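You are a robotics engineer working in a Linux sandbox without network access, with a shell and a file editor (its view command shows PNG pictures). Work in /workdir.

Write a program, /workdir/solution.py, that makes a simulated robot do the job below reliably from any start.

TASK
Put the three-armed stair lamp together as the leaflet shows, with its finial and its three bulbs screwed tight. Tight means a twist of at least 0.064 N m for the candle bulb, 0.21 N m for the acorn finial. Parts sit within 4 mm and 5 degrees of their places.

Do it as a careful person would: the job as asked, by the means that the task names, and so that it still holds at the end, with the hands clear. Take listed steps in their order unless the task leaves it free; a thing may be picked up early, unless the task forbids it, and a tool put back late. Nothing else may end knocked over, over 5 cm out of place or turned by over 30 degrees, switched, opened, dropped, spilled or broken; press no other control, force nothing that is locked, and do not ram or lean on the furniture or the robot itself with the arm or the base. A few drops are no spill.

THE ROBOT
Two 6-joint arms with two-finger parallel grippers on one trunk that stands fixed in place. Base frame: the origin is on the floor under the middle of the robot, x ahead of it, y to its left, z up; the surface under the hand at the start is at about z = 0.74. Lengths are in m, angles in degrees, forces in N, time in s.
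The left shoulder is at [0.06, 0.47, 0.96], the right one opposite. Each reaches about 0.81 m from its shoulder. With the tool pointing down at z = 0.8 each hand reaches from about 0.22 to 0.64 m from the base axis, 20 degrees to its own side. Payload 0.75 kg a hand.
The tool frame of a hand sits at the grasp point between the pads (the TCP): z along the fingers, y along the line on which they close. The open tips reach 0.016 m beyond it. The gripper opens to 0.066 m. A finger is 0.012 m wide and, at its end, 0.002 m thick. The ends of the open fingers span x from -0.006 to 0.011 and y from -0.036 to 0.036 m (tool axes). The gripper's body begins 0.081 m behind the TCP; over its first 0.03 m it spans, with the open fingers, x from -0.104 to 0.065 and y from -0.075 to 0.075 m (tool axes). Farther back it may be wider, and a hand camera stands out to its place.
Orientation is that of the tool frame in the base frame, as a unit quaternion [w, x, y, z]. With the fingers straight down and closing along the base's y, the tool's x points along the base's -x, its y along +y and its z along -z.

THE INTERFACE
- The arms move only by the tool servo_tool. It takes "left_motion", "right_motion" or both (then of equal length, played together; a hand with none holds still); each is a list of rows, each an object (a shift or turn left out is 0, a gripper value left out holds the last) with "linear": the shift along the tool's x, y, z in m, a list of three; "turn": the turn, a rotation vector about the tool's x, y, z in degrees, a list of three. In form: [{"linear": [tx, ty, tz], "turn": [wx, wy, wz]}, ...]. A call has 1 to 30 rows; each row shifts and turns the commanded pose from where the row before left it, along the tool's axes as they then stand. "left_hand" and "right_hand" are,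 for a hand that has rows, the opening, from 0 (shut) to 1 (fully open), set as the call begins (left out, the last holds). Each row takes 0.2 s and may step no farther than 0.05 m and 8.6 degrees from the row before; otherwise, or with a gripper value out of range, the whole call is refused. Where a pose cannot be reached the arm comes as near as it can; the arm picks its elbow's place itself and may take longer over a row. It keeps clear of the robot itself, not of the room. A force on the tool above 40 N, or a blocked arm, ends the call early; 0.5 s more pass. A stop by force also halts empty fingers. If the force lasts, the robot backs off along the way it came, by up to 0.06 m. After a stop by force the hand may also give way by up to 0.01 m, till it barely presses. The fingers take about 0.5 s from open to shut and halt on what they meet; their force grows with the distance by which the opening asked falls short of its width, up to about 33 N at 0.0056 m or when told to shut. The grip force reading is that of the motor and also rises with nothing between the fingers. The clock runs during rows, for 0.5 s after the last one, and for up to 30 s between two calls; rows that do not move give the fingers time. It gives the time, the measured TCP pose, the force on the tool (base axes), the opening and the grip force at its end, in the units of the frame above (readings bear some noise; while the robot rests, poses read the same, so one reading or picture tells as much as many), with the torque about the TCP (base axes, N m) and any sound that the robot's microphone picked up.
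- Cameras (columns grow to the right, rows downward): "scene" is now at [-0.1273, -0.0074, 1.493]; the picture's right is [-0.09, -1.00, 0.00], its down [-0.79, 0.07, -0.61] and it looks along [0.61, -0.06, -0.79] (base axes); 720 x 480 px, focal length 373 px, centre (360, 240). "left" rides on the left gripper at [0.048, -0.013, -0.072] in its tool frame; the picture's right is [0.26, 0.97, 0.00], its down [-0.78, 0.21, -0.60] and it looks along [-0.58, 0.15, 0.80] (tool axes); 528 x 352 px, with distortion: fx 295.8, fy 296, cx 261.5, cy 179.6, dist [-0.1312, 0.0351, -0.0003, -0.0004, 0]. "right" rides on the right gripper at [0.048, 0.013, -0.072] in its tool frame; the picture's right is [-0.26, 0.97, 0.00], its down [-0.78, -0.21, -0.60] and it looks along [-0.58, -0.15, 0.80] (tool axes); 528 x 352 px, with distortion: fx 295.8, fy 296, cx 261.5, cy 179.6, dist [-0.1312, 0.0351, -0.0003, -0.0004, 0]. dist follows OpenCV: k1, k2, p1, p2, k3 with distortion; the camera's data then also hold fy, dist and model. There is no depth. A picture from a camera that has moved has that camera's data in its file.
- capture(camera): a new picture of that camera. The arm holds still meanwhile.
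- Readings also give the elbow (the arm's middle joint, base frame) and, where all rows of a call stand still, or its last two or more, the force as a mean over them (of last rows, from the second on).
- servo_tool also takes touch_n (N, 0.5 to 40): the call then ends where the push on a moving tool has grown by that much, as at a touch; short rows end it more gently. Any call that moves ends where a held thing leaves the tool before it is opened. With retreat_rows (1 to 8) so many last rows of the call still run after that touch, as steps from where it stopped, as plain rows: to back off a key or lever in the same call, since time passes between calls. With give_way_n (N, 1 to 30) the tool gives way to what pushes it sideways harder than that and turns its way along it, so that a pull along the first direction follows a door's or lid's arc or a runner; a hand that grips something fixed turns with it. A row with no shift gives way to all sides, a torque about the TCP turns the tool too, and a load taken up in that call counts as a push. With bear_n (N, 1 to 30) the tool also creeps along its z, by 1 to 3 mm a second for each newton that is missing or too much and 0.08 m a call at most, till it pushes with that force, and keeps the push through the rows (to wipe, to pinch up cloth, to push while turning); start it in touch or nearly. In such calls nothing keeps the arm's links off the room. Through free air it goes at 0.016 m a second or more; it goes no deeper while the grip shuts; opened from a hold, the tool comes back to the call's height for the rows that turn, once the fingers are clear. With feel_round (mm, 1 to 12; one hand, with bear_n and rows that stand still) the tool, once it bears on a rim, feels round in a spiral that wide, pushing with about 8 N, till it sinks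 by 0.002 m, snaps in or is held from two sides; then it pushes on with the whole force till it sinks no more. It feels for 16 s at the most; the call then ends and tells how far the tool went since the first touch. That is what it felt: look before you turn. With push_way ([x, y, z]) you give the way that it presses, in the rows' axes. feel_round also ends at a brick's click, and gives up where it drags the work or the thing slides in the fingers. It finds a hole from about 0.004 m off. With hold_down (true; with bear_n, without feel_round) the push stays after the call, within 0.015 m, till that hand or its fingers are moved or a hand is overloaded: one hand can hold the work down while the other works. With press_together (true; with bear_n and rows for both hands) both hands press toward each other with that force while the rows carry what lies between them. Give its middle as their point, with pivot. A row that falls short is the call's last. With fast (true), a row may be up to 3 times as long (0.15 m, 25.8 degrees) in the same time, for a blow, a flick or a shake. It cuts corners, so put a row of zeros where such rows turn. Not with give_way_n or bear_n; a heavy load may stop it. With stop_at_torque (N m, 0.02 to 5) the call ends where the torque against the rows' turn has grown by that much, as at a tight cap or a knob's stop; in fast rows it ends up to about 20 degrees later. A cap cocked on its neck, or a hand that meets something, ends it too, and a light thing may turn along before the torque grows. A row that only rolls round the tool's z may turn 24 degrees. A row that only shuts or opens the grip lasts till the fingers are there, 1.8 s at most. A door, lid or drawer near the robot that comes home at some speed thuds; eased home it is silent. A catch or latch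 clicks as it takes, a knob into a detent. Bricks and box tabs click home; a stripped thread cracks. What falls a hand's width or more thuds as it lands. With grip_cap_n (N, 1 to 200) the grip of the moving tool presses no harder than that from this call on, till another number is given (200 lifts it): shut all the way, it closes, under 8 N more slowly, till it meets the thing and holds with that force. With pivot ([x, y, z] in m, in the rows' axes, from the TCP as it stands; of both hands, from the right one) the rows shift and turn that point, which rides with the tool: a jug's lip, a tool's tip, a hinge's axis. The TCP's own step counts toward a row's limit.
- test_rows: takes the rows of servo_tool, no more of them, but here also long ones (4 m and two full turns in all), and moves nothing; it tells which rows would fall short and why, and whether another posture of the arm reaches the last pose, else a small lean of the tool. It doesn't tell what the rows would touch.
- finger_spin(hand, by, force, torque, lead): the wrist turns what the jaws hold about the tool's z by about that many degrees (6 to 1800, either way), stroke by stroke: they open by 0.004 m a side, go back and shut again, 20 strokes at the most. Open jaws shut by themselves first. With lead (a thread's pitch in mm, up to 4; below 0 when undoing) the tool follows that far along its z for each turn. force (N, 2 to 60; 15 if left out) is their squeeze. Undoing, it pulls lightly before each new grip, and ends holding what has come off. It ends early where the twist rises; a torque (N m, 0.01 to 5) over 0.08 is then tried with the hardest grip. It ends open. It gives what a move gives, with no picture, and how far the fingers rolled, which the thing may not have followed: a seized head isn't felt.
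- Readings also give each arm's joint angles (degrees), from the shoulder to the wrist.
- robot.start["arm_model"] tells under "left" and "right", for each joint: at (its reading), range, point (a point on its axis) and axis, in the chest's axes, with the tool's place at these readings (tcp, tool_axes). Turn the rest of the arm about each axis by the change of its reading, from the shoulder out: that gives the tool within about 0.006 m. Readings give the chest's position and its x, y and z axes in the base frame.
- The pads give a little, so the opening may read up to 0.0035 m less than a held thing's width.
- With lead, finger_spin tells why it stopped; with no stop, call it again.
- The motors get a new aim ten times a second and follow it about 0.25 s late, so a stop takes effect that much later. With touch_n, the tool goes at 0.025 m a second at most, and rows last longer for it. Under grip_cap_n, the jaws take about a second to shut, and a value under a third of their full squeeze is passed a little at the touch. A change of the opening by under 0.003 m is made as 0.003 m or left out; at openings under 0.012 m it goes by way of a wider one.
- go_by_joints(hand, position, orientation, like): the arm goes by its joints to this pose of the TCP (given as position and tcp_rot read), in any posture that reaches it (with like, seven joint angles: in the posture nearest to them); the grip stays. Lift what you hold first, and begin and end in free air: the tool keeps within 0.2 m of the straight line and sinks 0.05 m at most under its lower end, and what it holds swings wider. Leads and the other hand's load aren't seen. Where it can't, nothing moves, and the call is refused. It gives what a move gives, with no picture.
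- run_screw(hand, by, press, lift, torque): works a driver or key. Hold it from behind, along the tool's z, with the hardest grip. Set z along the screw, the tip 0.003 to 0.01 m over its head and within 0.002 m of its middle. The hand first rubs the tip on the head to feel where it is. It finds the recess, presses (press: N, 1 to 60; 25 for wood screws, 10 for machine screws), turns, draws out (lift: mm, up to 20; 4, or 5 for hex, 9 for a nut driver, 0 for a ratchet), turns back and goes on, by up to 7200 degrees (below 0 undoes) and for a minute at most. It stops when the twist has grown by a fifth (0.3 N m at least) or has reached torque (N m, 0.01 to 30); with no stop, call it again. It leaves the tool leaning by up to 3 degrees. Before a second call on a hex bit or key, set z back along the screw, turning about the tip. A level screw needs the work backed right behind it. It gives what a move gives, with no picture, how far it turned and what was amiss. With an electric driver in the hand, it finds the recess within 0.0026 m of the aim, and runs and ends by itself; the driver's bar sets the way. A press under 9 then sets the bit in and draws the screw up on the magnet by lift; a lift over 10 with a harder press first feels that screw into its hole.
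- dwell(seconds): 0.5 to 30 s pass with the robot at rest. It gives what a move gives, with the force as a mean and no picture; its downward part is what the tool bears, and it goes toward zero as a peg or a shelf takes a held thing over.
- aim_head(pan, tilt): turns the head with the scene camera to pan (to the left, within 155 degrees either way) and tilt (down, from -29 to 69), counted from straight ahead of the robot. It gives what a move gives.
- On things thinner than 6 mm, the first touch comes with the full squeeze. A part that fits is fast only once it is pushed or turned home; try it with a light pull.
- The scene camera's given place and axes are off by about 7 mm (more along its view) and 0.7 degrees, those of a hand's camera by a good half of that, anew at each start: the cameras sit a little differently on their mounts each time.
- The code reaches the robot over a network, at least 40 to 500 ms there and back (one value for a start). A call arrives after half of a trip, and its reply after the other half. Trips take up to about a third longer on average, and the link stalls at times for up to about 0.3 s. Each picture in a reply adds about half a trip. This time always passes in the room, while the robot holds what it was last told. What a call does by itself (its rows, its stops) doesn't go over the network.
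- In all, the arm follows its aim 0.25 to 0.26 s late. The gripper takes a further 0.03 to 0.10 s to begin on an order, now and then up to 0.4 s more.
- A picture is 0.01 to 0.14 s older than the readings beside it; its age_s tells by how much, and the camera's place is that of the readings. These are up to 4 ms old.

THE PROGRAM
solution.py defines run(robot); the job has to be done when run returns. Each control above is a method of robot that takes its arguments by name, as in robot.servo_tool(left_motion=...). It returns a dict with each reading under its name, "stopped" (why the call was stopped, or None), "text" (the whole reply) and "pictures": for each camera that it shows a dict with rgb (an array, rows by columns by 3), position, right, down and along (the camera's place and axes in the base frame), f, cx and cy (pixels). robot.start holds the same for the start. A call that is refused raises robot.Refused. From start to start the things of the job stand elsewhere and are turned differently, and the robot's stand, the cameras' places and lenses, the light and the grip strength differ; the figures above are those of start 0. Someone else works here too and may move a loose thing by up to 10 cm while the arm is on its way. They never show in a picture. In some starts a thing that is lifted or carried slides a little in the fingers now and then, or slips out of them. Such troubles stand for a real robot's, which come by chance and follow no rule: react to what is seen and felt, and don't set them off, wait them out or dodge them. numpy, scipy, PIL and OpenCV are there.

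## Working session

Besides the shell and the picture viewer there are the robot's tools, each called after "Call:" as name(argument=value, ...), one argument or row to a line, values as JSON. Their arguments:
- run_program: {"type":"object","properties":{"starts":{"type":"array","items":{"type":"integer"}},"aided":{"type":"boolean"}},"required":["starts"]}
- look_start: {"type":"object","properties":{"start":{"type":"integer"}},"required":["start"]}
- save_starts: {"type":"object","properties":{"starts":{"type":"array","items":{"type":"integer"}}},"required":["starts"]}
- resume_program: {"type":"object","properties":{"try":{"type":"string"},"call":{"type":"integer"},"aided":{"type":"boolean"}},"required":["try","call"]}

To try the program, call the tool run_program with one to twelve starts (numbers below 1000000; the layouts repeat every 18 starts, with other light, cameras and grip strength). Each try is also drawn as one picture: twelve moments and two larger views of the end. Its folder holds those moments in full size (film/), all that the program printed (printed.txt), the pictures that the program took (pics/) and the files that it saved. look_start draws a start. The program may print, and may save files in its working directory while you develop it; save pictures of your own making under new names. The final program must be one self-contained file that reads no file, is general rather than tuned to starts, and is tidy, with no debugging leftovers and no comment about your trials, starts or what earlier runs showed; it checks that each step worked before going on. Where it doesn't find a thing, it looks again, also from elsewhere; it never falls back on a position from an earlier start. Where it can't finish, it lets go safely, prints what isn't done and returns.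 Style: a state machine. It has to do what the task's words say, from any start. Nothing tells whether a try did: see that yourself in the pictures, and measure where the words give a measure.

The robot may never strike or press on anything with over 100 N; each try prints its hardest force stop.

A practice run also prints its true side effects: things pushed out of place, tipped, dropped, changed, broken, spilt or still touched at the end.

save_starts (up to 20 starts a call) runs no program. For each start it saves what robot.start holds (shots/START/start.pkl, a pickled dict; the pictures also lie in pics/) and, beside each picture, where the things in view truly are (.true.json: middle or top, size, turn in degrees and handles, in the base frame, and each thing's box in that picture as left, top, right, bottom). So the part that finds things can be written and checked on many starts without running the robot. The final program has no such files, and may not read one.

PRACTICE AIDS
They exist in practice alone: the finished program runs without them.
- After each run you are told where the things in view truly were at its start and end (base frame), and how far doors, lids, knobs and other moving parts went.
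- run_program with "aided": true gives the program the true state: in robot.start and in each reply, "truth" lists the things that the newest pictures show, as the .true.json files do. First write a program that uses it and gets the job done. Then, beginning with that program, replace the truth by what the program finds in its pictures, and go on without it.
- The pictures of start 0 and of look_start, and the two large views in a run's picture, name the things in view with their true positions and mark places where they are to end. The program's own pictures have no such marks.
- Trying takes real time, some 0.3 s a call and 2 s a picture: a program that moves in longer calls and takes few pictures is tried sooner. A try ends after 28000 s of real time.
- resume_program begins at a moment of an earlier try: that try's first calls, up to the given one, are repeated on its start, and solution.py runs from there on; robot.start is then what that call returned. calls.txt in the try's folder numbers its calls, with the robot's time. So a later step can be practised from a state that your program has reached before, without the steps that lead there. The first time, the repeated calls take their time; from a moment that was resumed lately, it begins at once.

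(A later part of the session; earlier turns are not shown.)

```bash
cd /workdir && cat src/g_hand.py src/h_world.py
```

```text
# ---------------------------------------------------------------- the hands

FRICTION = np.array([0.22, 0.47, 0.25, 0.12, 0.12, 0.18]) * DEG
SAG = np.array([0.0, 0.9, 0.5, 0.0, 0.1, 0.0]) * DEG
FREE_TORQUE = np.array([1.0, 1.7, 2.0, 0.45, 1.6, 0.3])
PARKED = np.array([5, -25, 115, 0, 80, 0]) * DEG
STILL = {'linear': [0.0, 0.0, 0.0]}


def finger_section(z):
    """The limits x0, x1, y0, y1 of the finger on the +y side at depth z, y counted from its pad (mm)."""
    return np.array([-1.7, 8.2, -0.26, 1.32]) + (16 - z) / 56 * np.array([-19.4, 11.6, 5.16, 23.28])


def finger_balls():
    balls = [(x, 16, z, 14) for x in (-10, 5, 20) for z in (-53, -69)]
    for z in (15.2, 12, 8, 3, -3, -10, -18, -27, -38):
        x0, x1, y0, y1 = finger_section(z)
        r = (y1 - y0) / 2
        balls += [(x, y0 + r, z, r) for x in np.linspace(x0 + 0.8 * r, x1 - 0.8 * r, 3)]
    return np.array(balls) * MM


FINGER_BALLS = finger_balls()
BODY_BALLS = MM * np.array([(x, y, -96, 17) for x in (-9, 9) for y in range(-63, 64, 21)]
                           + [(x, y, z, 19) for x in (-92, -68) for y in (-10, 10) for z in (-114, -138)]
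                           + [(53, -13, -85, 19), (53, 13, -85, 19), (33, 0, -100, 20), (-40, 0, -125, 22),
                              (0, 0, -130, 33), (0, 0, -165, 33), (0, 0, -200, 38)])


def gripper_balls(opening):
    """Balls (x, y, z, radius) that cover the gripper, in the tool frame."""
    finger = FINGER_BALLS + (0, opening / 2, 0, 0)
    return np.vstack([BODY_BALLS, finger, finger * (1, -1, 1, 1)])


def limb_balls(frames):
    """Centres of seven balls along the forearm, from the elbow on, and of five along the upper arm."""
    return np.concatenate([apply(frames[2], np.outer(np.linspace(0, 0.26, 7), UP)),
                           apply(frames[1], np.outer(np.linspace(0.05, 0.3, 5), UP))], -2)


LIMB_RADII = np.r_[[0.04] * 5, [0.032] * 2, [0.045] * 5]


class Hand:
    """One arm: its readings, the errors in them, and the aim that its motors hold."""

    def __init__(self, belief, call, start, name):
        self.name, self.call = name, call
        self.side = 1 if name == 'left' else -1
        self.base = Body(belief, np.eye(4))
        self.base.loosen(0.15, 2, shift(*shoulder(self.side)))
        self.offset = Angles(belief, (1.2, 1.5, 1.5, 3, 3, 3))
        self.play = Angles(belief, (0.08, 0.08, 0.1, 0.15, 0.15, 0.15))
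        self.q = None
        self.read(start)
        self.given_mount = inv(links(self.side, self.q)[-1]) @ from_picture(start['pictures'][name])
        self.camera = Body(belief, self.given_mount, self)
        self.camera.loosen(0.35, 3.5, self.camera.T)
        self.fingers = Body(belief, np.eye(4), self)
        self.sag, self.slack, self.aim = SAG, np.zeros(6), self.q - SAG
        self.load = None

    # -- where it is

    def read(self, reply):
        self.opening = reply[self.name + '_grip_width']
        self.take_reading(np.delete(reply[self.name + '_joint angles'], 2) * DEG, 0.03 * DEG,
                          from_reading(reply[self.name + '_position'], reply[self.name + '_tcp_rot']))
        force = np.array(reply[self.name + '_contact_force'])
        moment = reply[self.name + '_moment'] + np.cross(reply[self.name + '_position'], force)
        self.effort = np.abs(joint_twists(self.side, self.q).T @ np.r_[moment, force] / FREE_TORQUE).max()

    def read_picture(self, picture):
        self.take_reading(self.q, 0.3 * DEG, from_picture(picture) @ inv(self.given_mount))

    def take_reading(self, q, roughly, T):
        """Joint angles that agree best with the rounded angles q and the tool pose T."""
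        F = links(self.side, q)[-1]
        scale = np.r_[[0.03 * DEG] * 3, [0.05 * MM] * 3]
        rows = np.vstack([adjoint(inv(F)) @ joint_twists(self.side, q) / scale[:, None], np.eye(6) / roughly])
        q = q + np.linalg.lstsq(rows, np.r_[untwist(inv(F) @ T) / scale, np.zeros(6)], rcond=None)[0]
        if self.q is not None:
            self.play.fade(np.exp(-norm((q - self.q) * (1, 1, 1, 0.5, 0.5, 0.3)) / (30 * DEG)))
        self.q = q

    def frames(self, q):
        return [self.base.T @ f for f in links(self.side, q + self.offset.value + self.play.value)]

    @property
    def T(self):
        return self.frames(self.q)[-1]

    def jacobian(self):
        J = self.base.jacobian()
        joints = adjoint(self.base.T) @ joint_twists(self.side, self.q + self.offset.value + self.play.value)
        J[:, self.offset.slot] = J[:, self.play.slot] = joints
        return J

    def postures(self, T):
        """The joint readings at which the tool truly has these poses."""
        return postures(self.side, inv(self.base.T) @ T) - self.offset.value - self.play.value

    def posture_near(self, T, q):
        found = q + wrap(self.postures(T) - q)
        return found[np.argmin(np.nan_to_num(np.abs(found - q).sum(1), nan=99))]

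    def balls(self):
        frames, gripper = self.frames(self.q), gripper_balls(self.opening)
        return np.vstack([apply(frames[-1], gripper[:, :3]), limb_balls(frames)]), np.r_[gripper[:, 3], LIMB_RADII]

    # -- moving

    @property
    def rest(self):
        """The posture in which the arm would stand if it touched nothing."""
        return self.aim + self.sag - self.slack

    def lead(self, q):
        """The aim that takes the joints to a posture against their sag and friction."""
        return q - self.sag + np.clip(self.slack + 25 * (q - self.rest), -FRICTION, FRICTION)

    def note_aim(self, aim):
        self.slack = np.clip(self.slack + aim - self.aim, -FRICTION, FRICTION)
        self.aim = aim

    def learn_sag(self):
        self.sag = np.clip(self.q + self.slack - self.aim, SAG - 3 * DEG, SAG + 3 * DEG)

    def arrive_freely(self):
        """After a move through free air the joints should bear no more than their friction."""
        if self.effort > 2.2:
            raise Trouble(f'the {self.name} hand has run into something')
        self.learn_sag()

    def lose_aim(self):
        """After a stop the robot aims at where it stands."""
        self.slack, self.aim = np.zeros(6), self.q

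    def jump(self, q):
        """Goes by the joints to a posture, through free air."""
        aim = self.lead(q)
        T = links(self.side, aim)[-1]
        reply = self.call('go_by_joints', hand=self.name, position=T[:3, 3].tolist(),
                          orientation=np.roll(Rotation.from_matrix(T[:3, :3]).as_quat(), 1).tolist(),
                          like=np.insert(aim / DEG, 2, 0).tolist())
        self.note_aim(aim)
        if reply['stopped'] or np.abs(self.q - q).max() > 6 * DEG:
            self.lose_aim()
            raise Trouble(f'the {self.name} arm did not get where it was sent: {reply["stopped"]}')
        self.arrive_freely()

    def row_to(self, aim):
        step = inv(links(self.side, self.aim)[-1]) @ links(self.side, aim)[-1]
        self.note_aim(aim)
        turn = log(step[:3, :3]) / DEG
        return {'linear': step[:3, 3].tolist(), 'turn': (turn * (norm(turn) > 1e-4)).tolist()}

    def send(self, rows, **more):
        for first in range(0, len(rows), 30):
            reply = self.call('servo_tool', **{self.name + '_motion': rows[first:first + 30]}, **more)
            if reply['stopped']:
                self.lose_aim()
                raise Trouble(f'the {self.name} hand was stopped: {reply["stopped"]}')
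        return reply

    def follow(self, poses, free=True):
        """Takes the tool through poses that lie a row apart."""
        path = [self.rest]
        for T in poses:
            path.append(self.posture_near(T, path[-1]))
        if np.isnan(path).any() or np.abs(np.diff(path, axis=0)).max() > 25 * DEG:
            raise Trouble(f'the {self.name} arm cannot follow that path')
        self.send([self.row_to(self.lead(q)) for q in path[1:]] + [STILL])
        if free:
            self.arrive_freely()

    def glide(self, goal, pace=20 * MM, free=True, point=(0, 0, 0)):
        """Turns the tool to a pose while a point of it goes along a straight line, at most pace per row."""
        start, goal = self.frames(self.rest)[-1] @ shift(*point), goal @ shift(*point)
        distance, angle = gap(start, goal)
        count = int(max(np.ceil(distance / pace), np.ceil(angle / min(5 * DEG, pace / 0.12)), 1))
        self.follow([blend(start, goal, (k + 1) / count) @ inv(shift(*point)) for k in range(count)], free)

    def slide(self, point, path, free=True):
        """Takes a point of the tool through nearby places without turning the aim, which would unsettle the wrist."""
        rows = []
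        for goal in path:
            aimed, here = links(self.side, self.aim)[-1], apply(self.frames(self.rest)[-1], point)
            per_shift = np.linalg.solve(joint_twists(self.side, self.aim), np.eye(6)[:, 3:])
            moves = (adjoint(shift(*-here)) @ joint_twists(self.side, self.rest + self.offset.value))[3:]
            d = np.zeros(3)
            for _ in range(150):
                wanted = self.slack + per_shift @ d
                turn = wanted - np.clip(wanted, -FRICTION, FRICTION)
                d = np.clip(d + 0.4 * (goal - here - moves @ turn), -18 * MM, 18 * MM)
            aim = self.aim + wrap(postures(self.side, moved(aimed, d)) - self.aim)[int(self.aim[4] < 0)]
            if np.isnan(aim).any():
                break
            rows.append(self.row_to(aim))
        self.send(rows + [STILL, STILL])
        if len(rows) < len(path):
            raise Trouble(f'the {self.name} arm is at the end of its reach')
        if free:
            self.arrive_freely()

    def slide_to(self, point, goal, pace=4 * MM, free=True):
        here = apply(self.frames(self.rest)[-1], point)
        self.slide(point, np.linspace(here, goal, 2 + int(norm(goal - here) / pace))[1:], free)

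    def settle(self, goal, point=(0, 0, 0), within=0.6 * MM, tries=5):
        """Brings the tool to a pose, judged at a point of it."""
        for attempt in range(tries):
            off = apply(goal, point) - apply(self.T, point)
            if gap(self.T, goal)[1] > 1.0 * DEG * (1 + attempt / 4) or norm(off) > 6 * MM:
                self.glide(goal, 8 * MM)
            elif norm(off * (1, 1, 0.6)) > within:
                self.slide_to(point, apply(goal, point))

    def relax(self):
        """Takes the strain out of an arm that presses on something."""
        aim = self.q - self.sag
        self.send([self.row_to(self.aim + (aim - self.aim) / left) for left in (3, 2, 1)])
        self.slack = np.zeros(6)

    def set_opening(self, opening, squeeze=200):
        self.send([STILL] * (3 if opening else 7), **{self.name + '_hand': float(np.clip(opening / FULL_OPENING, 0, 1))},
                  grip_cap_n=squeeze)


# ---------------------------------------------------------------- the robot among the things

class Head:
    """The scene camera's pose as the robot gives it."""

    def __init__(self, picture):
        self.T = from_picture(picture)

    @staticmethod
    def jacobian():
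        return np.zeros((6, Belief.SIZE))


class World:
    """All that is known about the robot and the table, kept up to date from pictures."""

    SEEN = 0.5

    def __init__(self, robot):
        self.robot, self.belief, self.rng = robot, Belief(), np.random.default_rng(0)
        self.kinds, self.open_fingers = catalogue(), Shape(finger_solids())
        self.lamp_room = Shape([Lathe([(0, 0), (160, 0), (160, 150), (0, 150)], BRASS)], 8 * MM)
        self.hands = [Hand(self.belief, self.call, robot.start, name) for name in ('left', 'right')]
        self.head = Head(robot.start['pictures']['scene'])
        self.eye = Body(self.belief, np.eye(4), self.head)
        self.eye.loosen(0.6, (5, 5, 9), self.eye.T)
        self.things = [Thing(self.belief, kind) for kind in self.kinds.values() for _ in range(kind.count)]
        self.table_colours = {}

    def call(self, tool, **arguments):
        try:
            reply = getattr(self.robot, tool)(**arguments)
        except self.robot.Refused as refusal:
            for hand in self.hands:
                hand.lose_aim()
            raise Trouble(f'{tool} was refused: {refusal}') from None
        if 'left_position' in reply:
            for hand in self.hands:
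                hand.read(reply)
        return reply

    def all(self, name):
        return [thing for thing in self.things if thing.kind.name == name]

    def known(self, but=()):
        return [thing for thing in self.things if thing.known and thing not in but]

    def on_table(self, points):
        """How far each point (x, y) lies inside the table's edge."""
        return np.array([cv2.pointPolygonTest(self.table, (float(x), float(y)), True) for x, y in points])

    # -- looking

    def find_table(self, view):
        """Takes the table's outline from the green that a view from the head shows."""
        green = cv2.morphologyEx((view.share[..., GREEN] > 0.6).astype(np.uint8), cv2.MORPH_OPEN, np.ones((5, 5)))
        _, patches, sizes, _ = cv2.connectedComponentsWithStats(green)
        pixels = np.argwhere(patches == 1 + np.argmax(sizes[1:, cv2.CC_STAT_AREA]))[:, ::-1]
        outline = cv2.convexHull(pixels.astype(np.int32))[:, 0]
        self.table = view.on_level(outline, TABLE_Z)[:, :2].astype(np.float32)

    def picture(self, hand=None):
        """A new view from a hand's camera, or from the head."""
        name, camera = (hand.name, hand.camera) if hand else ('scene', self.eye)
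        picture = self.call('capture', camera=name)['pictures'][name]
        if hand:
            hand.read_picture(picture)
        else:
            self.head.T = from_picture(picture)
        colour = table_colour(picture['rgb'])
        if colour is not None or name not in self.table_colours:
            self.table_colours[name] = np.array([137.0, 150.0, 124.0]) if colour is None else colour
        view = View(picture, camera.T, self.table_colours[name])
        view.camera = camera
        return view

    def mask_robot(self, view):
        view.robot_depth[:] = 9
        for hand in self.hands:
            if view.camera is not hand.camera:
                for centre, radius in zip(*hand.balls()):
                    view.hide_behind(centre + CUBE * (0.85 * radius + 4 * MM), 1)
                continue
            depths = np.arange(16, -65, -4)
            sections = [[(x, y + hand.opening / MM / 2, z) for x in s[:2] for y in s[2:]]
                        for z, s in zip(depths, map(finger_section, depths))]
            for mirror in (1, -1):
                for piece in zip(sections, sections[1:]):
                    view.hide_behind(apply(hand.T, np.vstack(piece) * (MM, mirror * MM, MM)), 3)

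    def find_fingers(self, hand, view):
        """Measures how the camera sits on the hand, from the open fingers in its picture."""
        relation = hand.fingers.against(hand.camera)
        spread = relation @ self.belief.P @ relation.T
        fit = best_fit(view, self.open_fingers, hand.T, spread, [], False, self.rng)
        if fit is None or fit.support < 0.4:
            return False
        self.belief.update(fit.rows @ relation, fit.values, fit.noise(0.05 * MM))
        view.T = hand.camera.T
        return True

    def in_front_of(self, view, thing, T):
        """The known things that may hide parts of a thing at pose T."""
        eye, middle = view.T[:3, 3], apply(T, thing.shape.centre)
        way, found = unit(middle - eye), []
        for other in self.known(but=[thing]):
            to = other.middle - eye
            if norm(to - way * np.clip(to @ way, 0, norm(middle - eye))) < other.shape.radius + thing.shape.radius:
                found.append((other.shape, other.T))
        return found

    def measure(self, view, thing, thorough):
        """Fits a thing near where it is believed to be, and learns from that.

        Gives True if it is there, False if it is not, and None if this view cannot tell.
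        """
        relation, others = thing.against(view.camera), self.in_front_of(view, thing, thing.T)
        spread, fit, play, merit = relation @ self.belief.P @ relation.T, None, None, -1
        for k, wider in enumerate(thing.plays()[:3 if thorough else 1]):
            tried = best_fit(view, thing.shape, thing.T, spread + wider, others, thing.kind.is_round, self.rng)
            if tried is None:
                return None
            if tried.support * min(1, tried.edges / max((fit or tried).edges, 1) + 0.2) - 0.025 * k > merit:
                fit, play, merit = tried, wider, tried.support - 0.025 * k
        note_fit(self, view, thing, fit)
        if fit.support < self.SEEN or fit.edges < 20:
            return False if fit.support < 0.35 and fit.edges >= 30 else None
        if self.belief.surprise(fit.rows @ relation, fit.values, fit.noise(thing.kind.roughness)) > 25:
            if fit.support < 0.6:
                return None
            self.belief.P[thing.slot, thing.slot] += play + np.outer(fit.step, fit.step)
        self.learn(view, thing, fit)
        return True

    def learn(self, view, thing, fit):
        self.belief.update(fit.rows @ thing.against(view.camera), fit.values, fit.noise(thing.kind.roughness))
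        view.T = view.camera.T

    def look(self, hand=None, first=()):
        """Takes a picture and measures all that it shows; gives the view, with the outcome for each thing."""
        view = self.picture(hand)
        self.mask_robot(view)
        sizes = {}
        for thing in self.known():
            middle = apply(inv(view.T), thing.middle)
            size = view.focal[0] * thing.shape.radius / norm(middle)
            outside = np.abs(view.project(middle) - view.middle) - view.middle
            if middle[2] > 0 and outside.max() < size and (hand is None or norm(middle) < 0.45 or thing in first):
                sizes[thing] = size
        view.outcome = {}
        for thing in sorted(sizes, key=lambda t: (t.kind.name == 'leaflet', t in first, -sizes[t])):
            view.outcome[thing] = seen = self.measure(view, thing, thing in first)
            if seen is not None:
                thing.misses = 0 if seen else thing.misses + 1
        return view

    # -- keeping clear

    @staticmethod
    def gaps(centres, radii, obstacles, limit):
        """For each set of balls, its least distance from the obstacles (shape, pose), up to limit."""
        least = np.full(len(centres), limit)
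        for shape, T in obstacles:
            offset = centres - apply(T, shape.centre)
            near = np.einsum('kni,kni->kn', offset, offset) < (shape.radius + radii + limit) ** 2
            sets, balls = np.nonzero(near)
            if len(sets):
                np.minimum.at(least, sets, shape.distance(apply(inv(T), centres[sets, balls])) - radii[balls])
        return least

    def obstacles(self, but=()):
        return [(thing.shape, thing.T) for thing in self.known(but)]

    def clearance(self, hand, q, opening, obstacles, limit=30 * MM, others=True):
        """For each posture, how far the hand and arm stay from the table, the obstacles and the rest of the robot."""
        frames, gripper = hand.frames(q), gripper_balls(opening)
        limb = limb_balls(frames)
        centres = np.concatenate([apply(frames[-1], gripper[:, :3]), limb], 1)
        radii = np.r_[gripper[:, 3], LIMB_RADII]
        padded = radii + np.where(radii > 16 * MM, 4 * MM, 0)
        least = np.minimum(self.gaps(centres, padded, obstacles, limit), (centres[..., 2] - padded).min(1) - TABLE_Z)
        bench = np.maximum(centres[:, :len(gripper), 0] - 0.195, centres[:, :len(gripper), 2] - 0.84)
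        least = np.minimum(least, (bench - padded[:len(gripper)]).min(1))
        body = centres[:, :len(BODY_BALLS) - 3, None]
        own = np.linalg.norm(body - limb[:, None], axis=3) - BODY_BALLS[:-3, 3, None] - (LIMB_RADII - 10 * MM)
        least = np.minimum(least, np.where(own.min((1, 2)) < 0, -1, 1))
        if others:
            there, sizes = self.other(hand).balls()
            big, large = radii > 10 * MM, sizes > 10 * MM
            apart = np.linalg.norm(centres[:, big, None] - there[large], axis=3) - radii[big, None] - sizes[large]
            least = np.minimum(least, apart.min((1, 2)) - 40 * MM)
        return least

    def load_clearance(self, thing, poses, obstacles, limit=30 * MM):
        points = apply(poses, thing.shape.skin[:250])
        least = self.gaps(points, np.zeros(points.shape[1]), obstacles, limit)
        return np.minimum(least, points[..., 2].min(1) - TABLE_Z)

    def other(self, hand):
        return self.hands[1 - self.hands.index(hand)]

    # -- travelling

    def room_at(self, hand, q):
        obstacles = self.obstacles(but=[hand.load])
        room = self.clearance(hand, q, hand.opening, obstacles)
        if hand.load:
            room = np.minimum(room, self.load_clearance(hand.load, hand.frames(q)[-1] @ hand.load.local, obstacles))
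        return room

    def route(self, hand, goal, margin):
        """Postures that lead to the goal by straight moves of the joints, clear of everything; None if none do."""
        start = hand.q
        ends = self.room_at(hand, np.array([start, goal]))
        tips = hand.frames(np.array([start, goal]))[-1][:, :3, 3]

        def free(a, b):
            count = 2 + int(np.abs((b - a) * (0.6, 0.6, 0.5, 0.25, 0.25, 0.12)).sum() / (12 * MM))
            q = np.linspace(a, b, count)
            away = np.linalg.norm(hand.frames(q)[-1][:, None, :3, 3] - tips, axis=2)
            need = np.minimum(margin, (np.minimum(ends, margin) - 3 * MM + 0.2 * away).min(1))
            return all((self.room_at(hand, q[k::3]) >= need[k::3]).all() for k in range(min(3, count)))

        def raised(q, height):
            for inward in (0, 0.3, 0.7):
                T = hand.frames(q)[-1]
                back = unit((shoulder(hand.side) - T[:3, 3]) * (1, 1, 0))
                higher = hand.posture_near(moved(T, height * (UP + inward * back)), q)
                if within_limits(higher):
                    return higher
            return q

        if free(start, goal):
            return [goal]
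        for height in (0.03, 0.06, 0.1, 0.15, 0.22):
            a, b, middle = raised(start, height), raised(goal, height), raised((start + goal) / 2, 1.5 * height)
            for vias in ([a], [b], [a, b], [a, middle, b]):
                stops = [start, *vias, goal]
                if all(free(p, q) for p, q in zip(stops, stops[1:])):
                    return stops[1:]
        trees = [[[start]], [[goal]]]
        for _ in range(150):
            base = raised(start + self.rng.uniform() * (goal - start), self.rng.uniform(0.02, 0.25))
            q = np.clip(base + self.rng.normal(0, (12, 12, 12, 20, 20, 30)) * DEG, JOINT_LOW, JOINT_HIGH)
            if self.room_at(hand, q[None])[0] < margin:
                continue
            joined = []
            for tree in trees:
                nearest = sorted(tree, key=lambda branch: norm(branch[-1] - q))[:2]
                joined.append(next((branch + [q] for branch in nearest if free(branch[-1], q)), None))
                tree += [joined[-1]] if joined[-1] else []
            if all(joined):
                return joined[0][1:] + joined[1][-2::-1]
        return None

    def travel(self, hand, goal):
        """Takes a hand through free air to a posture."""
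        stops = self.route(hand, goal, 22 * MM) or self.route(hand, goal, 10 * MM)
        if stops is None:
            raise Trouble(f'no free way for the {hand.name} hand')
        for before, stop in zip([hand.q] + stops, stops):
            legs = int(np.ceil(np.abs((stop - before) * (1, 1, 1, 0.5, 0.7, 0.3)).max() / (40 * DEG)))
            for leg in range(legs):
                hand.jump(before + (stop - before) * (leg + 1) / legs)

    def park(self, hand):
        """Takes a hand out of the other's way and out of the head's view."""
        if np.abs(hand.q - PARKED).max() > 8 * DEG:
            self.travel(hand, PARKED)

    def viewpoints(self, hand, point, but=()):
        """Postures from which a hand's camera has a point in clear view between its fingers, the best first."""
        yaw, pitch, distance = np.meshgrid(np.arange(0, 360, 22.5) * DEG, np.array([-15, 0, 15, 30, 45]) * DEG,
                                           (0.19, 0.24, 0.3))
        tools, distance = tool_facing(yaw.ravel(), pitch.ravel()), distance.ravel()
        cameras = tools @ hand.camera.local
        sight = cameras[:, :3, :3] @ unit((0.03 * hand.side, -0.17, 1))
        eyes = point - distance[:, None] * sight
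        tools[:, :3, 3] = eyes - cameras[:, :3, 3]
        q = hand.postures(tools)[:, 0]
        cost = 0.3 * strain(q) + 25 * distance + 6 * (1 + sight[:, 2]) + 0.2 * np.abs(q - hand.q).sum(1)
        live = np.flatnonzero(np.isfinite(cost))
        live = live[self.clearance(hand, q[live], FULL_OPENING, self.obstacles(), others=False) > 25 * MM]
        for shape, T in self.obstacles(but):
            into = inv(T)
            cost[live] += 5 * shape.blocks(np.tile(apply(into, point), (len(live), 1)), apply(into, eyes[live]), 0.01)
        return [(cost[k], q[k]) for k in live[np.argsort(cost[live])]]
```

```bash
cd /workdir && cat src/i_find.py src/j_plan.py src/k_carry.py
```

```text
# ---------------------------------------------------------------- finding things

class Search:
    """Finds things in one view by trying their rests all over the table."""

    def __init__(self, world, view, wanted):
        self.world, self.view = world, view
        self.evidence = cv2.GaussianBlur(view.share, (0, 0), 0.8) - np.float32(0.45)
        self.evidence[view.robot_depth < 9] = 0
        self.evidence[[0, -1]] = self.evidence[:, [0, -1]] = 0
        J = view.camera.jacobian()
        self.camera_spread = J @ world.belief.P @ J.T
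        for thing in world.known(but=wanted):
            self.explain(thing)

    def explain(self, thing):
        """What a known thing covers speaks for no other; only holders and the leaflet leave room before them."""
        backdrop = not len(thing.kind.grasps)
        for piece, material in thing.shape.pieces:
            covered = self.view.covered_by(apply(thing.T, piece), 1)[0]
            self.evidence[covered, material if backdrop else slice(None)] = -0.05

    def colour_score(self, kind, poses, offsets=np.zeros((1, 3))):
        """For each pose and each shift of it, how well the colours under the shape suit it."""
        points = apply(poses, kind.probes)[:, None] + offsets[:, None]
        return self.evidence[(*self.view.cells(self.view.pixels(points)), kind.probe_material)].mean(2)

    def guesses(self, kind, centre, radius, count):
        """The poses, unlike each other, that suit the colours best."""
        step = np.clip(kind.shape.radius / 12, 3 * MM, 8 * MM)
        grid = np.mgrid[0.2:0.85:step, -0.75:0.75:step, 0:1].reshape(3, -1).T
        grid = grid[np.linalg.norm(grid[:, :2] - centre[:2], axis=1) < radius]
        key_material = WHITE if kind.name == 'arm' else kind.material
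        promising = cv2.dilate(np.ascontiguousarray(self.evidence[..., key_material]), np.ones((3, 3))) > 0.15
        poses, scores = [], []
        for rest in kind.rests:
            key = rest[:3, 3] - 0.01 * rest[:3, 2] if kind.name == 'arm' else apply(rest, kind.probes).mean(0)
            spots = grid[promising[self.view.cells(self.view.pixels(grid + (TABLE_Z + key[2]) * UP))]]
            spots = spots[self.world.on_table(spots[:, :2]) > -0.02] if len(spots) else spots
            for yaw in kind.yaws(rest) if len(spots) else ():
                T = shift(z=TABLE_Z) @ rz(yaw) @ shift(*-key[:2]) @ rest
                score = self.colour_score(kind, T[None], spots)[0]
                for k in np.argsort(-score)[:200]:
                    poses.append(moved(T, spots[k]))
                    scores.append(score[k])
        if not poses:
            return []
        poses, scores, chosen = np.array(poses), np.array(scores), []
        marks = apply(poses, kind.shape.centre + kind.shape.radius * np.eye(3)[2 if kind.is_round else 0:])
        marks = np.concatenate([marks, apply(poses, kind.shape.centre[None])], 1)
        while len(chosen) < count and scores.max() > 0.03:
            best = np.argmax(scores)
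            chosen.append(poses[best])
            scores[np.linalg.norm(marks - marks[best], axis=2).max(1) < min(0.6 * kind.shape.radius, 0.025)] = -1
        return chosen

    def best(self, thing, centre=np.zeros(2), radius=9.0, count=10):
        """The quality, from 0 to 1, and the fit of the likeliest pose for a thing."""
        kind, found = thing.kind, (0.0, None)
        for T in self.guesses(kind, centre, radius, count):
            middle = shift(*apply(T, kind.shape.centre))
            into = adjoint(inv(T))
            root = into @ adjoint(middle) * kind.rest_error(kind.yaw_step / DEG / 2, 3)
            fit = Fit(self.view, kind.shape, T, root @ root.T + into @ self.camera_spread @ into.T,
                      self.world.in_front_of(self.view, thing, T), kind.is_round)
            if fit.edges >= Fit.LEAST_EDGES:
                quality = 0.6 * fit.support + 0.8 * self.colour_score(kind, fit.T[None])[0, 0] - 0.003 * fit.surprise
                found = max(found, (quality, fit), key=lambda pair: pair[0])
        return found

    def adopt(self, thing, fit):
        """Takes it that a thing lies on the table as fitted."""
        thing.put(fit.guess)
        error = thing.kind.rest_error(20, 20)
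        thing.loosen(error[:3] / DEG, error[3:] / MM, thing.level_frame)
        thing.known, thing.misses, thing.seat = True, 0, None
        self.world.learn(self.view, thing, fit)
        self.explain(thing)


# ---------------------------------------------------------------- choosing grasps and places

STANDOFF = 50 * MM
BLOCK_CORNER = np.array([-96, 7.8, -50.7]) * MM
CORNER_FIRST = np.array([-10, -10, 0]) * DEG


class Place:
    """Where a thing is, or is to be: a pose on a parent, which it enters from above by depth.

    The fit is close over the last stretch, named gate; peg is the point of the thing that must find the way in.
    """

    def __init__(self, local, parent=None, depth=0.0, gate=None, peg=(0, 0, 0), cost=0.0):
        self.local, self.parent, self.depth, self.peg, self.cost = local, parent, depth, np.array(peg, float), cost
        self.gate = depth if gate is None else gate
        self.clear_height = max(depth, 15 * MM) + 25 * MM

    @property
    def T(self):
        return self.local if self.parent is None else self.parent.T @ self.local


def holder_places(holder):
    if holder.kind.name == 'bulb holder':
        return [Place(T @ shift(z=6.5 * MM), holder, 13.5 * MM) for T in BULB_HOLES]
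    return [Place(T @ shift(0, 88.15 * MM, 73.5 * MM) @ rz(np.pi / 2), holder, 11.3 * MM, peg=BLOCK_CORNER)
            for T in ARM_POCKETS]


def lamp_places(name, parent):
    """The places in the lamp for a kind of part, on the foot or on an arm."""
    if name == 'arm':
        return [Place(T @ shift(ARM_SPAN * MM, 0, SOCKET_TOP * MM), parent, 20.8 * MM, peg=BLOCK_CORNER) for T in SLOTS]
    if name == 'bulb':
        return [Place(shift(z=-14 * MM), parent, 14 * MM)]
    if name == 'shade':
        return [Place(shift(z=-29 * MM), parent, 89 * MM, 7.7 * MM)]
    height = HUB_TOP + {'cover': 0, 'column': 28, 'finial': 88}[name]
    return [Place(shift(z=height * MM), parent, (ROD_TOP - height) * MM)]


def opening_for(width):
    return np.minimum(FULL_OPENING, width + 22 * MM)


def strain(q):
    """How awkward postures are for fine work: stretched out, with a straight wrist, or twisted."""
    stretched, straight = np.maximum(55 * DEG - q[..., 2], 0), np.maximum(28 * DEG - np.abs(q[..., 4]), 0)
    cost = (stretched / (14 * DEG)) ** 2 + (straight / (8 * DEG)) ** 2 + 2 * (q[..., 4] < 0)
    cost += (q[..., 3] / (90 * DEG)) ** 2 + 0.3 * (q[..., 5] / np.pi) ** 2
    return np.where(within_limits(q) & (np.abs(q[..., 4]) > 12 * DEG), cost, np.inf)


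def upright_frame(thing, T):
    """The pose of a round thing spun so that its y axis is level; that of another thing as it is."""
    if not thing.kind.is_round or abs(T[2, 2]) > 0.9:
        return T
    return T @ rz(np.arctan2(-T[2, 1], -T[2, 0]))


class Access:
    """The cost, for one hand, of each grasp of a thing at a place, with the posture that it takes.

    The grasps are the tool's poses in the thing's frame: those of its kind unless others are given, with their width.
    """

    def __init__(self, world, hand, thing, place, obstacles, grasps=None, width=None):
        if grasps is None:
            grasps, width = thing.kind.grasps, thing.kind.width
        self.hand, self.place, self.frame = hand, place, upright_frame(thing, place.T)
        self.tools, width = self.frame @ grasps, np.broadcast_to(width, len(grasps))
        stages = [(self.tools, opening_for(width)), (shift(z=place.clear_height) @ self.tools, width),
                  (self.tools @ shift(z=-STANDOFF), opening_for(width))]
        if place.peg.any():
            tipped = turned(self.frame, self.frame[:3, :3] @ (CORNER_FIRST * (1, 1.5, 0)), apply(self.frame, place.peg))
            stages.append((moved(tipped, place.depth * UP) @ grasps, width))
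        q = hand.postures(np.stack([poses for poses, _ in stages]))
        cost = np.where(np.abs(q - q[0]).max((0, 3)) < 45 * DEG, strain(q).max(0), np.inf)
        branch, rows = np.argmin(cost, 1), np.arange(len(grasps))
        q, self.cost = q[:, rows, branch], cost[rows, branch]
        self.q = q[0]
        slant = np.arccos(np.clip(-self.tools[:, 2, 2], -1, 1))
        self.cost += np.where(slant < 80 * DEG, (slant / (55 * DEG)) ** 2, np.inf)
        if place.peg.any():
            self.cost += 3 * (1 + grasps[:, 1, 1])
        for stage, (_, openings) in enumerate(stages):
            for opening in np.unique(openings):
                live = np.flatnonzero(np.isfinite(self.cost) & (openings == opening))
                if not len(live):
                    continue
                room = world.clearance(hand, q[stage, live], opening, obstacles, 12 * MM, others=False)
                self.cost[live] += np.where(room > 1 * MM, ((12 * MM - room) / (8 * MM)) ** 2, np.inf)
                if stage == 0:
                    room = world.clearance(hand, q[0, live], opening, [(thing.shape, self.frame)], others=False)
                    self.cost[live[room < 0.5 * MM]] = np.inf
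        self.best = int(np.argmin(self.cost))
        self.open = np.isfinite(self.cost[self.best])


class Move:
    """One hand's way to take a thing from one place to another."""

    def __init__(self, kind, source, target):
        self.hand, self.source, self.target = source.hand, source, target
        putting = np.repeat(target.cost.reshape(-1, YAWS).min(1), YAWS) if kind.is_round else target.cost
        self.grasp = int(np.argmin(source.cost + putting))
        self.cost = source.cost[self.grasp] + putting[self.grasp]


def free_spots(world, radius, obstacles, wishes):
    """For each wished place, a nearby one on the table with room for a thing of this radius and a hand."""
    grid = np.mgrid[0.24:0.68:0.015, -0.62:0.62:0.015].reshape(2, -1).T
    grid = grid[world.on_table(grid) > radius + 20 * MM]
    column = np.stack([np.c_[grid, np.full(len(grid), TABLE_Z + z)] for z in (0.01, 0.04, 0.08, 0.14)], 1)
    room = world.gaps(column, radius + np.array([0, 0, 0.01, 0.03]), obstacles, 45 * MM)
    spots = []
    for wish in wishes:
        cost = np.linalg.norm(grid - wish, axis=1) - 3 * room + np.where(room < 12 * MM, np.inf, 0)
        if len(cost) and np.isfinite(cost.min()):
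            spot = grid[np.argmin(cost)]
            spots += [spot] if all(norm(spot - other) > 0.04 for other in spots) else []
    return spots


def stopovers(world, thing, obstacles):
    """Places where a thing can be put down and taken anew."""
    kind, places = thing.kind, []
    wishes = [(0.3, 0), (0.45, 0)] + [(x, side * y) for side in (1, -1)
                                      for x, y in ((0.3, 0.2), (0.48, 0.16), (0.32, 0.38), (0.5, 0.4))]
    for spot in free_spots(world, thing.shape.radius, obstacles, wishes):
        for rest in kind.stable_rests():
            lying = lean(rest) > 1 * DEG
            places += [Place(shift(*spot, TABLE_Z) @ rz(yaw) @ rest, cost=2.0 * lying)
                       for yaw in (np.arange(8) * np.pi / 4 if lying else [0])]
    for holder in world.all(kind.name + ' holder'):
        if holder.known:
            rest = [(shape, T) for shape, T in obstacles if shape is not holder.shape]
            places += [place for place in holder_places(holder)
                       if world.load_clearance(thing, place.T[None], rest)[0] > 3 * MM]
    return places


def first_move(world, thing, goals, keep_free=()):
    """The cost of the cheapest chain of moves that brings a thing to one of the goals, and its first move."""
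    regrasp = 7.0
    obstacles = world.obstacles(but=[thing])

    def accesses(place):
        return [Access(world, hand, thing, place, obstacles) for hand in world.hands]

    def cheapest(sources, ends):
        """From the accesses of one place to any of (accesses, cost of the rest)."""
        options = [(Move(thing.kind, source, target), rest) for targets, rest in ends
                   for source, target in zip(sources, targets) if source.open and target.open]
        return min(((move.cost + rest, move) for move, rest in options), key=lambda o: o[0], default=(np.inf, None))

    here = accesses(thing.place)
    if not any(access.open for access in here):
        return np.inf, None
    ends = [(accesses(goal), goal.cost) for goal in goals]
    cost, move = cheapest(here, ends)
    if cost > regrasp + 1 + min(goal.cost for goal in goals):
        stops = [accesses(place) for place in stopovers(world, thing, obstacles + list(keep_free))]
        reach = ends
        for _ in range(2):
            reach = [(stop, regrasp + stop[0].place.cost + cheapest(stop, reach)[0]) for stop in stops]
            reach = ends + sorted((end for end in reach if np.isfinite(end[1])), key=lambda end: end[1])[:40]
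            cost, move = cheapest(here, reach)
            if cost < 2 * regrasp + 2:
                break
    return cost, move


# ---------------------------------------------------------------- choosing where the lamp stands

FOOT_RADIUS, LAMP_RADIUS = 70 * MM, 136 * MM


class Site:
    """The best spot for the foot: one where every screwed part can be reached from straight above."""

    def __init__(self, world):
        foot = world.all('foot')[0]
        here, upright = foot.T[:2, 3], rz(heading(foot.T[:3, 0]))
        spots = np.vstack([here, np.mgrid[0.32:0.56:0.01, -0.24:0.245:0.01].reshape(2, -1).T])
        way = np.linalg.norm(spots - here, axis=1)
        cost = 8 * way + 4 * (way > 0) + np.where(world.on_table(spots) > FOOT_RADIUS + 10 * MM, 0, np.inf)
        sockets = [apply(upright @ T, (ARM_SPAN * MM, 0, 0.18)) for T in SLOTS]
        for point in sockets + [0.235 * UP]:
            tools = np.tile(TOOL_DOWN, (len(spots), 1, 1))
            tools[:, :3, 3] = np.c_[spots, np.full(len(spots), TABLE_Z)] + point
            elbows = np.nan_to_num([hand.postures(tools)[:, 0, 2] for hand in world.hands])
            cost += np.where(elbows.max(0) > 30 * DEG, (np.maximum(55 * DEG - elbows.max(0), 0) / (14 * DEG)) ** 2, 99)
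        for hand in world.hands:
            farthest = np.max([np.linalg.norm(spots + s[:2] - shoulder(hand.side)[:2], axis=1) for s in sockets], 0)
            cost += 25 * np.clip(farthest - 0.64, 0, 0.12)
        track = here + np.linspace(0, 1, 12)[:, None, None] * (spots - here)
        blocking = {}
        for thing in world.known(but=[foot]):
            outline = apply(thing.T, thing.shape.skin[:150])[:, :2]
            apart = np.linalg.norm(track[..., None, :] - outline, axis=3).min(2)
            passing = (apart[1:].min(0) < np.minimum(FOOT_RADIUS + 12 * MM, apart[0] - 1 * MM)) & (way > 0)
            if len(thing.kind.grasps):
                blocking[thing] = passing | (apart[-1] < LAMP_RADIUS + (35 if thing.kind.name == 'shade' else 15) * MM)
                cost += 2.5 * blocking[thing]
            else:
                room = apart[-1] - (LAMP_RADIUS if thing.kind.name == 'leaflet' else FOOT_RADIUS + 10 * MM)
                cost += 99 * (passing | (room < 0)) + 30 * np.maximum(0.09 - room, 0)
        best = np.argmin(cost)
        self.cost, self.reached = cost[best], best == 0
        self.place = Place(shift(*spots[best], TABLE_Z) @ upright)
        self.in_the_way = [thing for thing, blocks in blocking.items() if blocks[best]]
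        self.keep_free = [(world.lamp_room, self.place.T)] + [(foot.shape, shift(*spot, TABLE_Z))
                                                               for spot in track[:, best]]


# ---------------------------------------------------------------- handling one thing

class Grasp:
    """One hand's hold on one thing, from the approach to the release."""

    def __init__(self, world, thing, source, row):
        self.world, self.thing, self.kind, self.hand = world, thing, thing.kind, source.hand
        self.source, self.q = source.place, source.q[row]
        self.relation = inv(thing.T) @ source.tools[row]
        self.width, self.point = thing.kind.width[row], thing.kind.height[row] * UP
        say('take', self.kind.name, world.things.index(thing), self.hand.name, 'pitch', self.kind.pitch[row] / DEG, 'yaw', self.kind.yaw[row] / DEG, 'cost', source.cost[row], self.q / DEG)

    def tool(self, back=0.0):
        return self.thing.T @ self.relation @ shift(z=-back)

    def see(self, *more):
        return self.world.look(self.hand, [*more, self.thing]).outcome.get(self.thing)

    def approach(self):
        world, hand = self.world, self.hand
        world.park(world.other(hand))
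        hand.set_opening(opening_for(self.width))
        world.travel(hand, hand.posture_near(self.tool(STANDOFF), self.q))
        for back, pace in ((26 * MM, 20 * MM), (0, 6 * MM)):
            if not self.see():
                self.thing.checked = False
                raise Trouble(f'the {self.kind.name} is not where it was')
            hand.glide(self.tool(back), pace)
        hand.settle(self.tool(), within=1 * MM, tries=3)
        say('settled', untwist(inv(self.tool()) @ hand.T) / ([DEG] * 3 + [MM] * 3))

    def close(self):
        hand, thing = self.hand, self.thing
        thing.pass_to(hand)
        hand.set_opening(0, self.kind.squeeze)
        say('grip', hand.opening / MM, self.width / MM)
        if not -5.5 * MM < hand.opening - self.width < 2 * MM:
            thing.pass_to(self.source.parent)
            thing.checked = False
            raise Trouble(f'the fingers did not close on the {self.kind.name} as they should')
        hand.load, thing.grip, thing.seat, thing.tight = thing, self.point, None, False
        point = apply(thing.T, self.point)
        frame = pose(hand.T[:3, :3], point)
        thing.loosen((2, 0.7, 2), (0.3, 2, 0.3), frame)
        centred = moved(thing.T, -apply(inv(hand.T), point)[1] * hand.T[:3, 1])
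        thing.pull(centred, 1e3, (1e3, 0.2, 1e3), frame, hand)

    def watch(self, pivot, *more):
        """Measures the thing in the hand, where it may have turned by about this many degrees."""
        frame = pose(self.hand.T[:3, :3], apply(self.thing.T, self.point))
        self.thing.loosen(pivot * np.array([0.3, 1, 0.3]), 0.1 * pivot, frame)
        if not any(self.see(*more) for _ in range(2)):
            raise Trouble(f'the {self.kind.name} does not show in the fingers as it should')

    def lift(self):
        self.hand.glide(moved(self.hand.T, self.source.clear_height * UP), 8 * MM, free=False)
        self.hand.learn_sag()
        self.watch(1)
        say('in hand', untwist(self.relation @ self.thing.local) / ([DEG] * 3 + [MM] * 3), 'sag', self.hand.sag / DEG)

    def drag(self, place):
        """Slides the thing over the table to a place; the growing lag of the arm supplies the force."""
        hand, thing = self.hand, self.thing
        sag, height = hand.sag, hand.T[2, 3]
        for _ in range(16):
            way = (place.T[:3, 3] - thing.T[:3, 3]) * (1, 1, 0)
            say('drag', way / MM, heading(thing.T[:3, 0]) / DEG, force(hand))
            if norm(way) < 6 * MM:
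                break
            goal = moved(hand.T, unit(way) * min(norm(way), 35 * MM) + (height + 1 * MM - hand.T[2, 3]) * UP)
            hand.glide(goal, 5 * MM, free=False)
            hand.learn_sag()
            thing.loosen(2, 1, shift(*hand.T[:3, 3]))
            self.see()
        hand.sag = sag

    def release(self, place):
        hand, thing = self.hand, self.thing
        hand.relax()
        thing.pass_to(place.parent)
        hand.load = thing.grip = None
        hand.set_opening(opening_for(self.width))
        thing.loosen(1.5, 1.5, thing.level_frame)
        hand.glide(hand.T @ shift(z=-STANDOFF), 10 * MM)
        thing.checked = bool(self.see())
        say('released', thing.checked, (inv(place.T) @ thing.T)[:3, 3] / MM, lean(inv(place.T) @ thing.T) / DEG, truth_near(thing))


class Setting:
    """Brings a held thing to the best of some places and sets it in. Heights count from where it is to end."""

    def __init__(self, grasp, places):
        self.grasp, self.world, self.hand, self.thing = grasp, grasp.world, grasp.hand, grasp.thing
        held = inv(self.thing.local)[None]
        if self.thing.kind.is_round:
            held = rz(np.arange(YAWS) * 2 * np.pi / YAWS + np.pi / 2 - heading(held[0, :3, 1])) @ held
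        obstacles = self.world.obstacles(but=[self.thing])
        options = [Access(self.world, self.hand, self.thing, place, obstacles, held, grasp.width) for place in places]
        access = min(options, key=lambda a: a.cost[a.best] + a.place.cost, default=None)
        if access is None or not access.open:
            raise Trouble(f'the {self.thing.kind.name} cannot be set down as it is held')
        self.place, self.q, self.tilt = access.place, access.q[access.best], np.zeros(3)
        self.spin = (inv(self.place.T) @ access.tools[access.best] @ self.thing.local)[:3, :3]
        say('put', self.thing.kind.name, 'on', self.place.parent and self.place.parent.kind.name, self.place.T[:3, 3] / MM, 'cost', access.cost[access.best], self.q / DEG)

    @property
    def peg(self):
        return apply(self.thing.local, self.place.peg)

    def spot(self, height, aside=(0, 0)):
        return apply(self.place.T, self.place.peg + (*aside, 0)) + height * UP

    def tool(self, height, aside=(0, 0)):
        R = self.place.T[:3, :3] @ exp(self.tilt) @ self.spin
        return pose(R, self.spot(height, aside)) @ shift(*-self.place.peg) @ inv(self.thing.local)

    @property
    def off(self):
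        """How far the peg lies beside its way in."""
        d = apply(self.thing.T, self.place.peg) - self.spot(0)
        return (self.place.T[:3, :3].T @ (d - d[2] * UP))[:2]

    @property
    def height(self):
        return (apply(self.thing.T, self.place.peg) - self.spot(0))[2]

    def watch(self, pivot):
        self.grasp.watch(pivot, *filter(None, [self.place.parent]))
        self.say('seen')

    def arrive(self):
        self.world.travel(self.hand, self.hand.posture_near(self.tool(self.place.clear_height), self.q))
        self.watch(1)
        if self.place.parent and self.place.parent.misses:
            raise Trouble(f'the {self.place.parent.kind.name} is not where it was')

    def hover(self, height, aside=(0, 0), within=0.8 * MM):
        """Comes down in short steps, each of which also mends the sideways error."""
        hand = self.hand
        q = hand.posture_near(self.tool(height - 6 * MM, aside), hand.q)
        if not within_limits(q) or self.world.clearance(hand, q[None], hand.opening,
                                                        self.world.obstacles(but=[self.thing]))[0] < 0:
            raise Trouble(f'no room to set the {self.thing.kind.name} in as it is held')
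        if self.place.depth > height + 10 * MM:
            hand.settle(self.tool(self.place.depth + 8 * MM), self.peg, 2 * MM, 3)
            hand.slide_to(self.peg, self.spot(height + 10 * MM), 8 * MM)
        hand.settle(self.tool(height + 10 * MM, aside), self.peg, 3 * MM, 3)
        self.watch(0.5)
        hand.settle(self.tool(height + 8 * MM, aside), self.peg, 4 * MM, 2)
        for _ in range(7):
            if self.height < height + 1 * MM and norm(self.off - aside) < within:
                break
            hand.slide_to(self.peg, self.spot(max(height, self.height - 3 * MM), aside))
        self.say('hover')

    def press(self, height, aside=(0, 0)):
        self.hand.slide_to(self.peg, self.spot(height, aside), 2.5 * MM, False)
        self.say('pressed')

    def wiggle(self, start, end, radius, rock=0.0, bias=0.0):
        """Circles while it presses from one height to another, and rocks by so many degrees."""
        poses = []
        for k in range(1, 25):
            size, angle = min(1, k / 3, (24 - k) / 6), k * np.pi / 4
            self.tilt = DEG * np.array([0.4 * size * rock * np.cos(0.75 * angle),
                                        size * rock * np.sin(0.75 * angle) - bias * min(1, k / 3), 0])
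            aside = size * radius * np.array([np.cos(angle), np.sin(angle)])
            poses.append(self.tool(start + (end - start) * min(1, k / 18), aside))
        self.hand.follow(poses, False)
        self.say('wiggled')

    def straighten(self):
        """Rights a block whose corner is in the pocket, pressing it into that corner."""
        now = log((inv(self.place.T) @ self.thing.T)[:3, :3])[:2] / DEG
        keys = np.array([(-5, -2.5, 2.5, *now), (-7, -2, 2, -4, max(now[1], -5)), (-10, 0, 0, 0, -2.5)])
        poses = []
        for row in np.vstack([np.linspace(keys[0], keys[1], 7)[1:], np.linspace(keys[1], keys[2], 5)[1:]]):
            self.tilt = np.r_[row[3:], 0] * DEG
            poses.append(self.tool(self.place.depth + row[0] * MM, row[1:3] * MM))
        self.hand.follow(poses, False)

    def enter_corner_first(self):
        """A square block finds its pocket tilted: one corner dips in and is drawn into the pocket's corner."""
        depth, inside = self.place.depth, np.array([3.2, -3.2]) * MM
        self.tilt = CORNER_FIRST
        self.hover(depth + 3 * MM, inside, 1.5 * MM)
        self.press(depth - 5 * MM, inside)
        self.press(depth - 5.5 * MM, -0.7 * inside)
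        self.watch(3)
        if self.height > depth - 0.7 * MM or norm(self.off) > 3.5 * MM:
            return False
        self.straighten()
        self.watch(3)
        return self.height < depth - 3 * MM and norm(self.off) < 3.5 * MM

    def enter_straight(self):
        gate = self.place.gate
        self.hover(gate + 2 * MM)
        self.press(gate - 5 * MM)
        self.watch(2)
        if self.height > gate - 3 * MM:
            self.wiggle(self.height - 2 * MM, self.height - 3 * MM, 2 * MM)
            self.watch(2)
        return self.height < gate - 3 * MM

    def enter(self):
        if self.place.depth == 0:
            self.hover(5 * MM, within=3 * MM)
            return
        for _ in range(4):
            if self.enter_corner_first() if self.place.peg.any() else self.enter_straight():
                return
            self.hand.glide(moved(self.hand.T, 15 * MM * UP), 5 * MM, free=False)
            self.hand.learn_sag()
            self.watch(2)
        raise Trouble(f'the {self.thing.kind.name} does not find its way in')

    def lower(self):
        """Presses on lightly until the thing is down or goes no farther."""
        stuck = 0
        for _ in range(20):
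            before = self.height
            if self.place.peg.any():
                if before < 1.5 * MM:
                    break
                self.wiggle(before - 1 * MM, max(before - 12 * MM, -3 * MM), 1.2 * MM, 2.5, 1.5)
                self.watch(3)
            else:
                step = 7 if before < 16 * MM or before > self.place.gate - 18 * MM else 14
                goal = max(before - step * MM, -3 * MM)
                self.press(goal)
                if self.height < 1 * MM:
                    break
                if self.height > max(goal + 3 * MM, 2.5 * MM) and self.place.depth:
                    self.wiggle(self.height - 1 * MM, self.height - 4 * MM, (2 + 0.5 * stuck) * MM)
                    self.watch(1)
            stuck = stuck + 1 if self.height > before - 1 * MM else 0
            if stuck >= (1 if self.height < 2.5 * MM or self.thing.kind.torque else 3):
                break
        self.watch(1)
```

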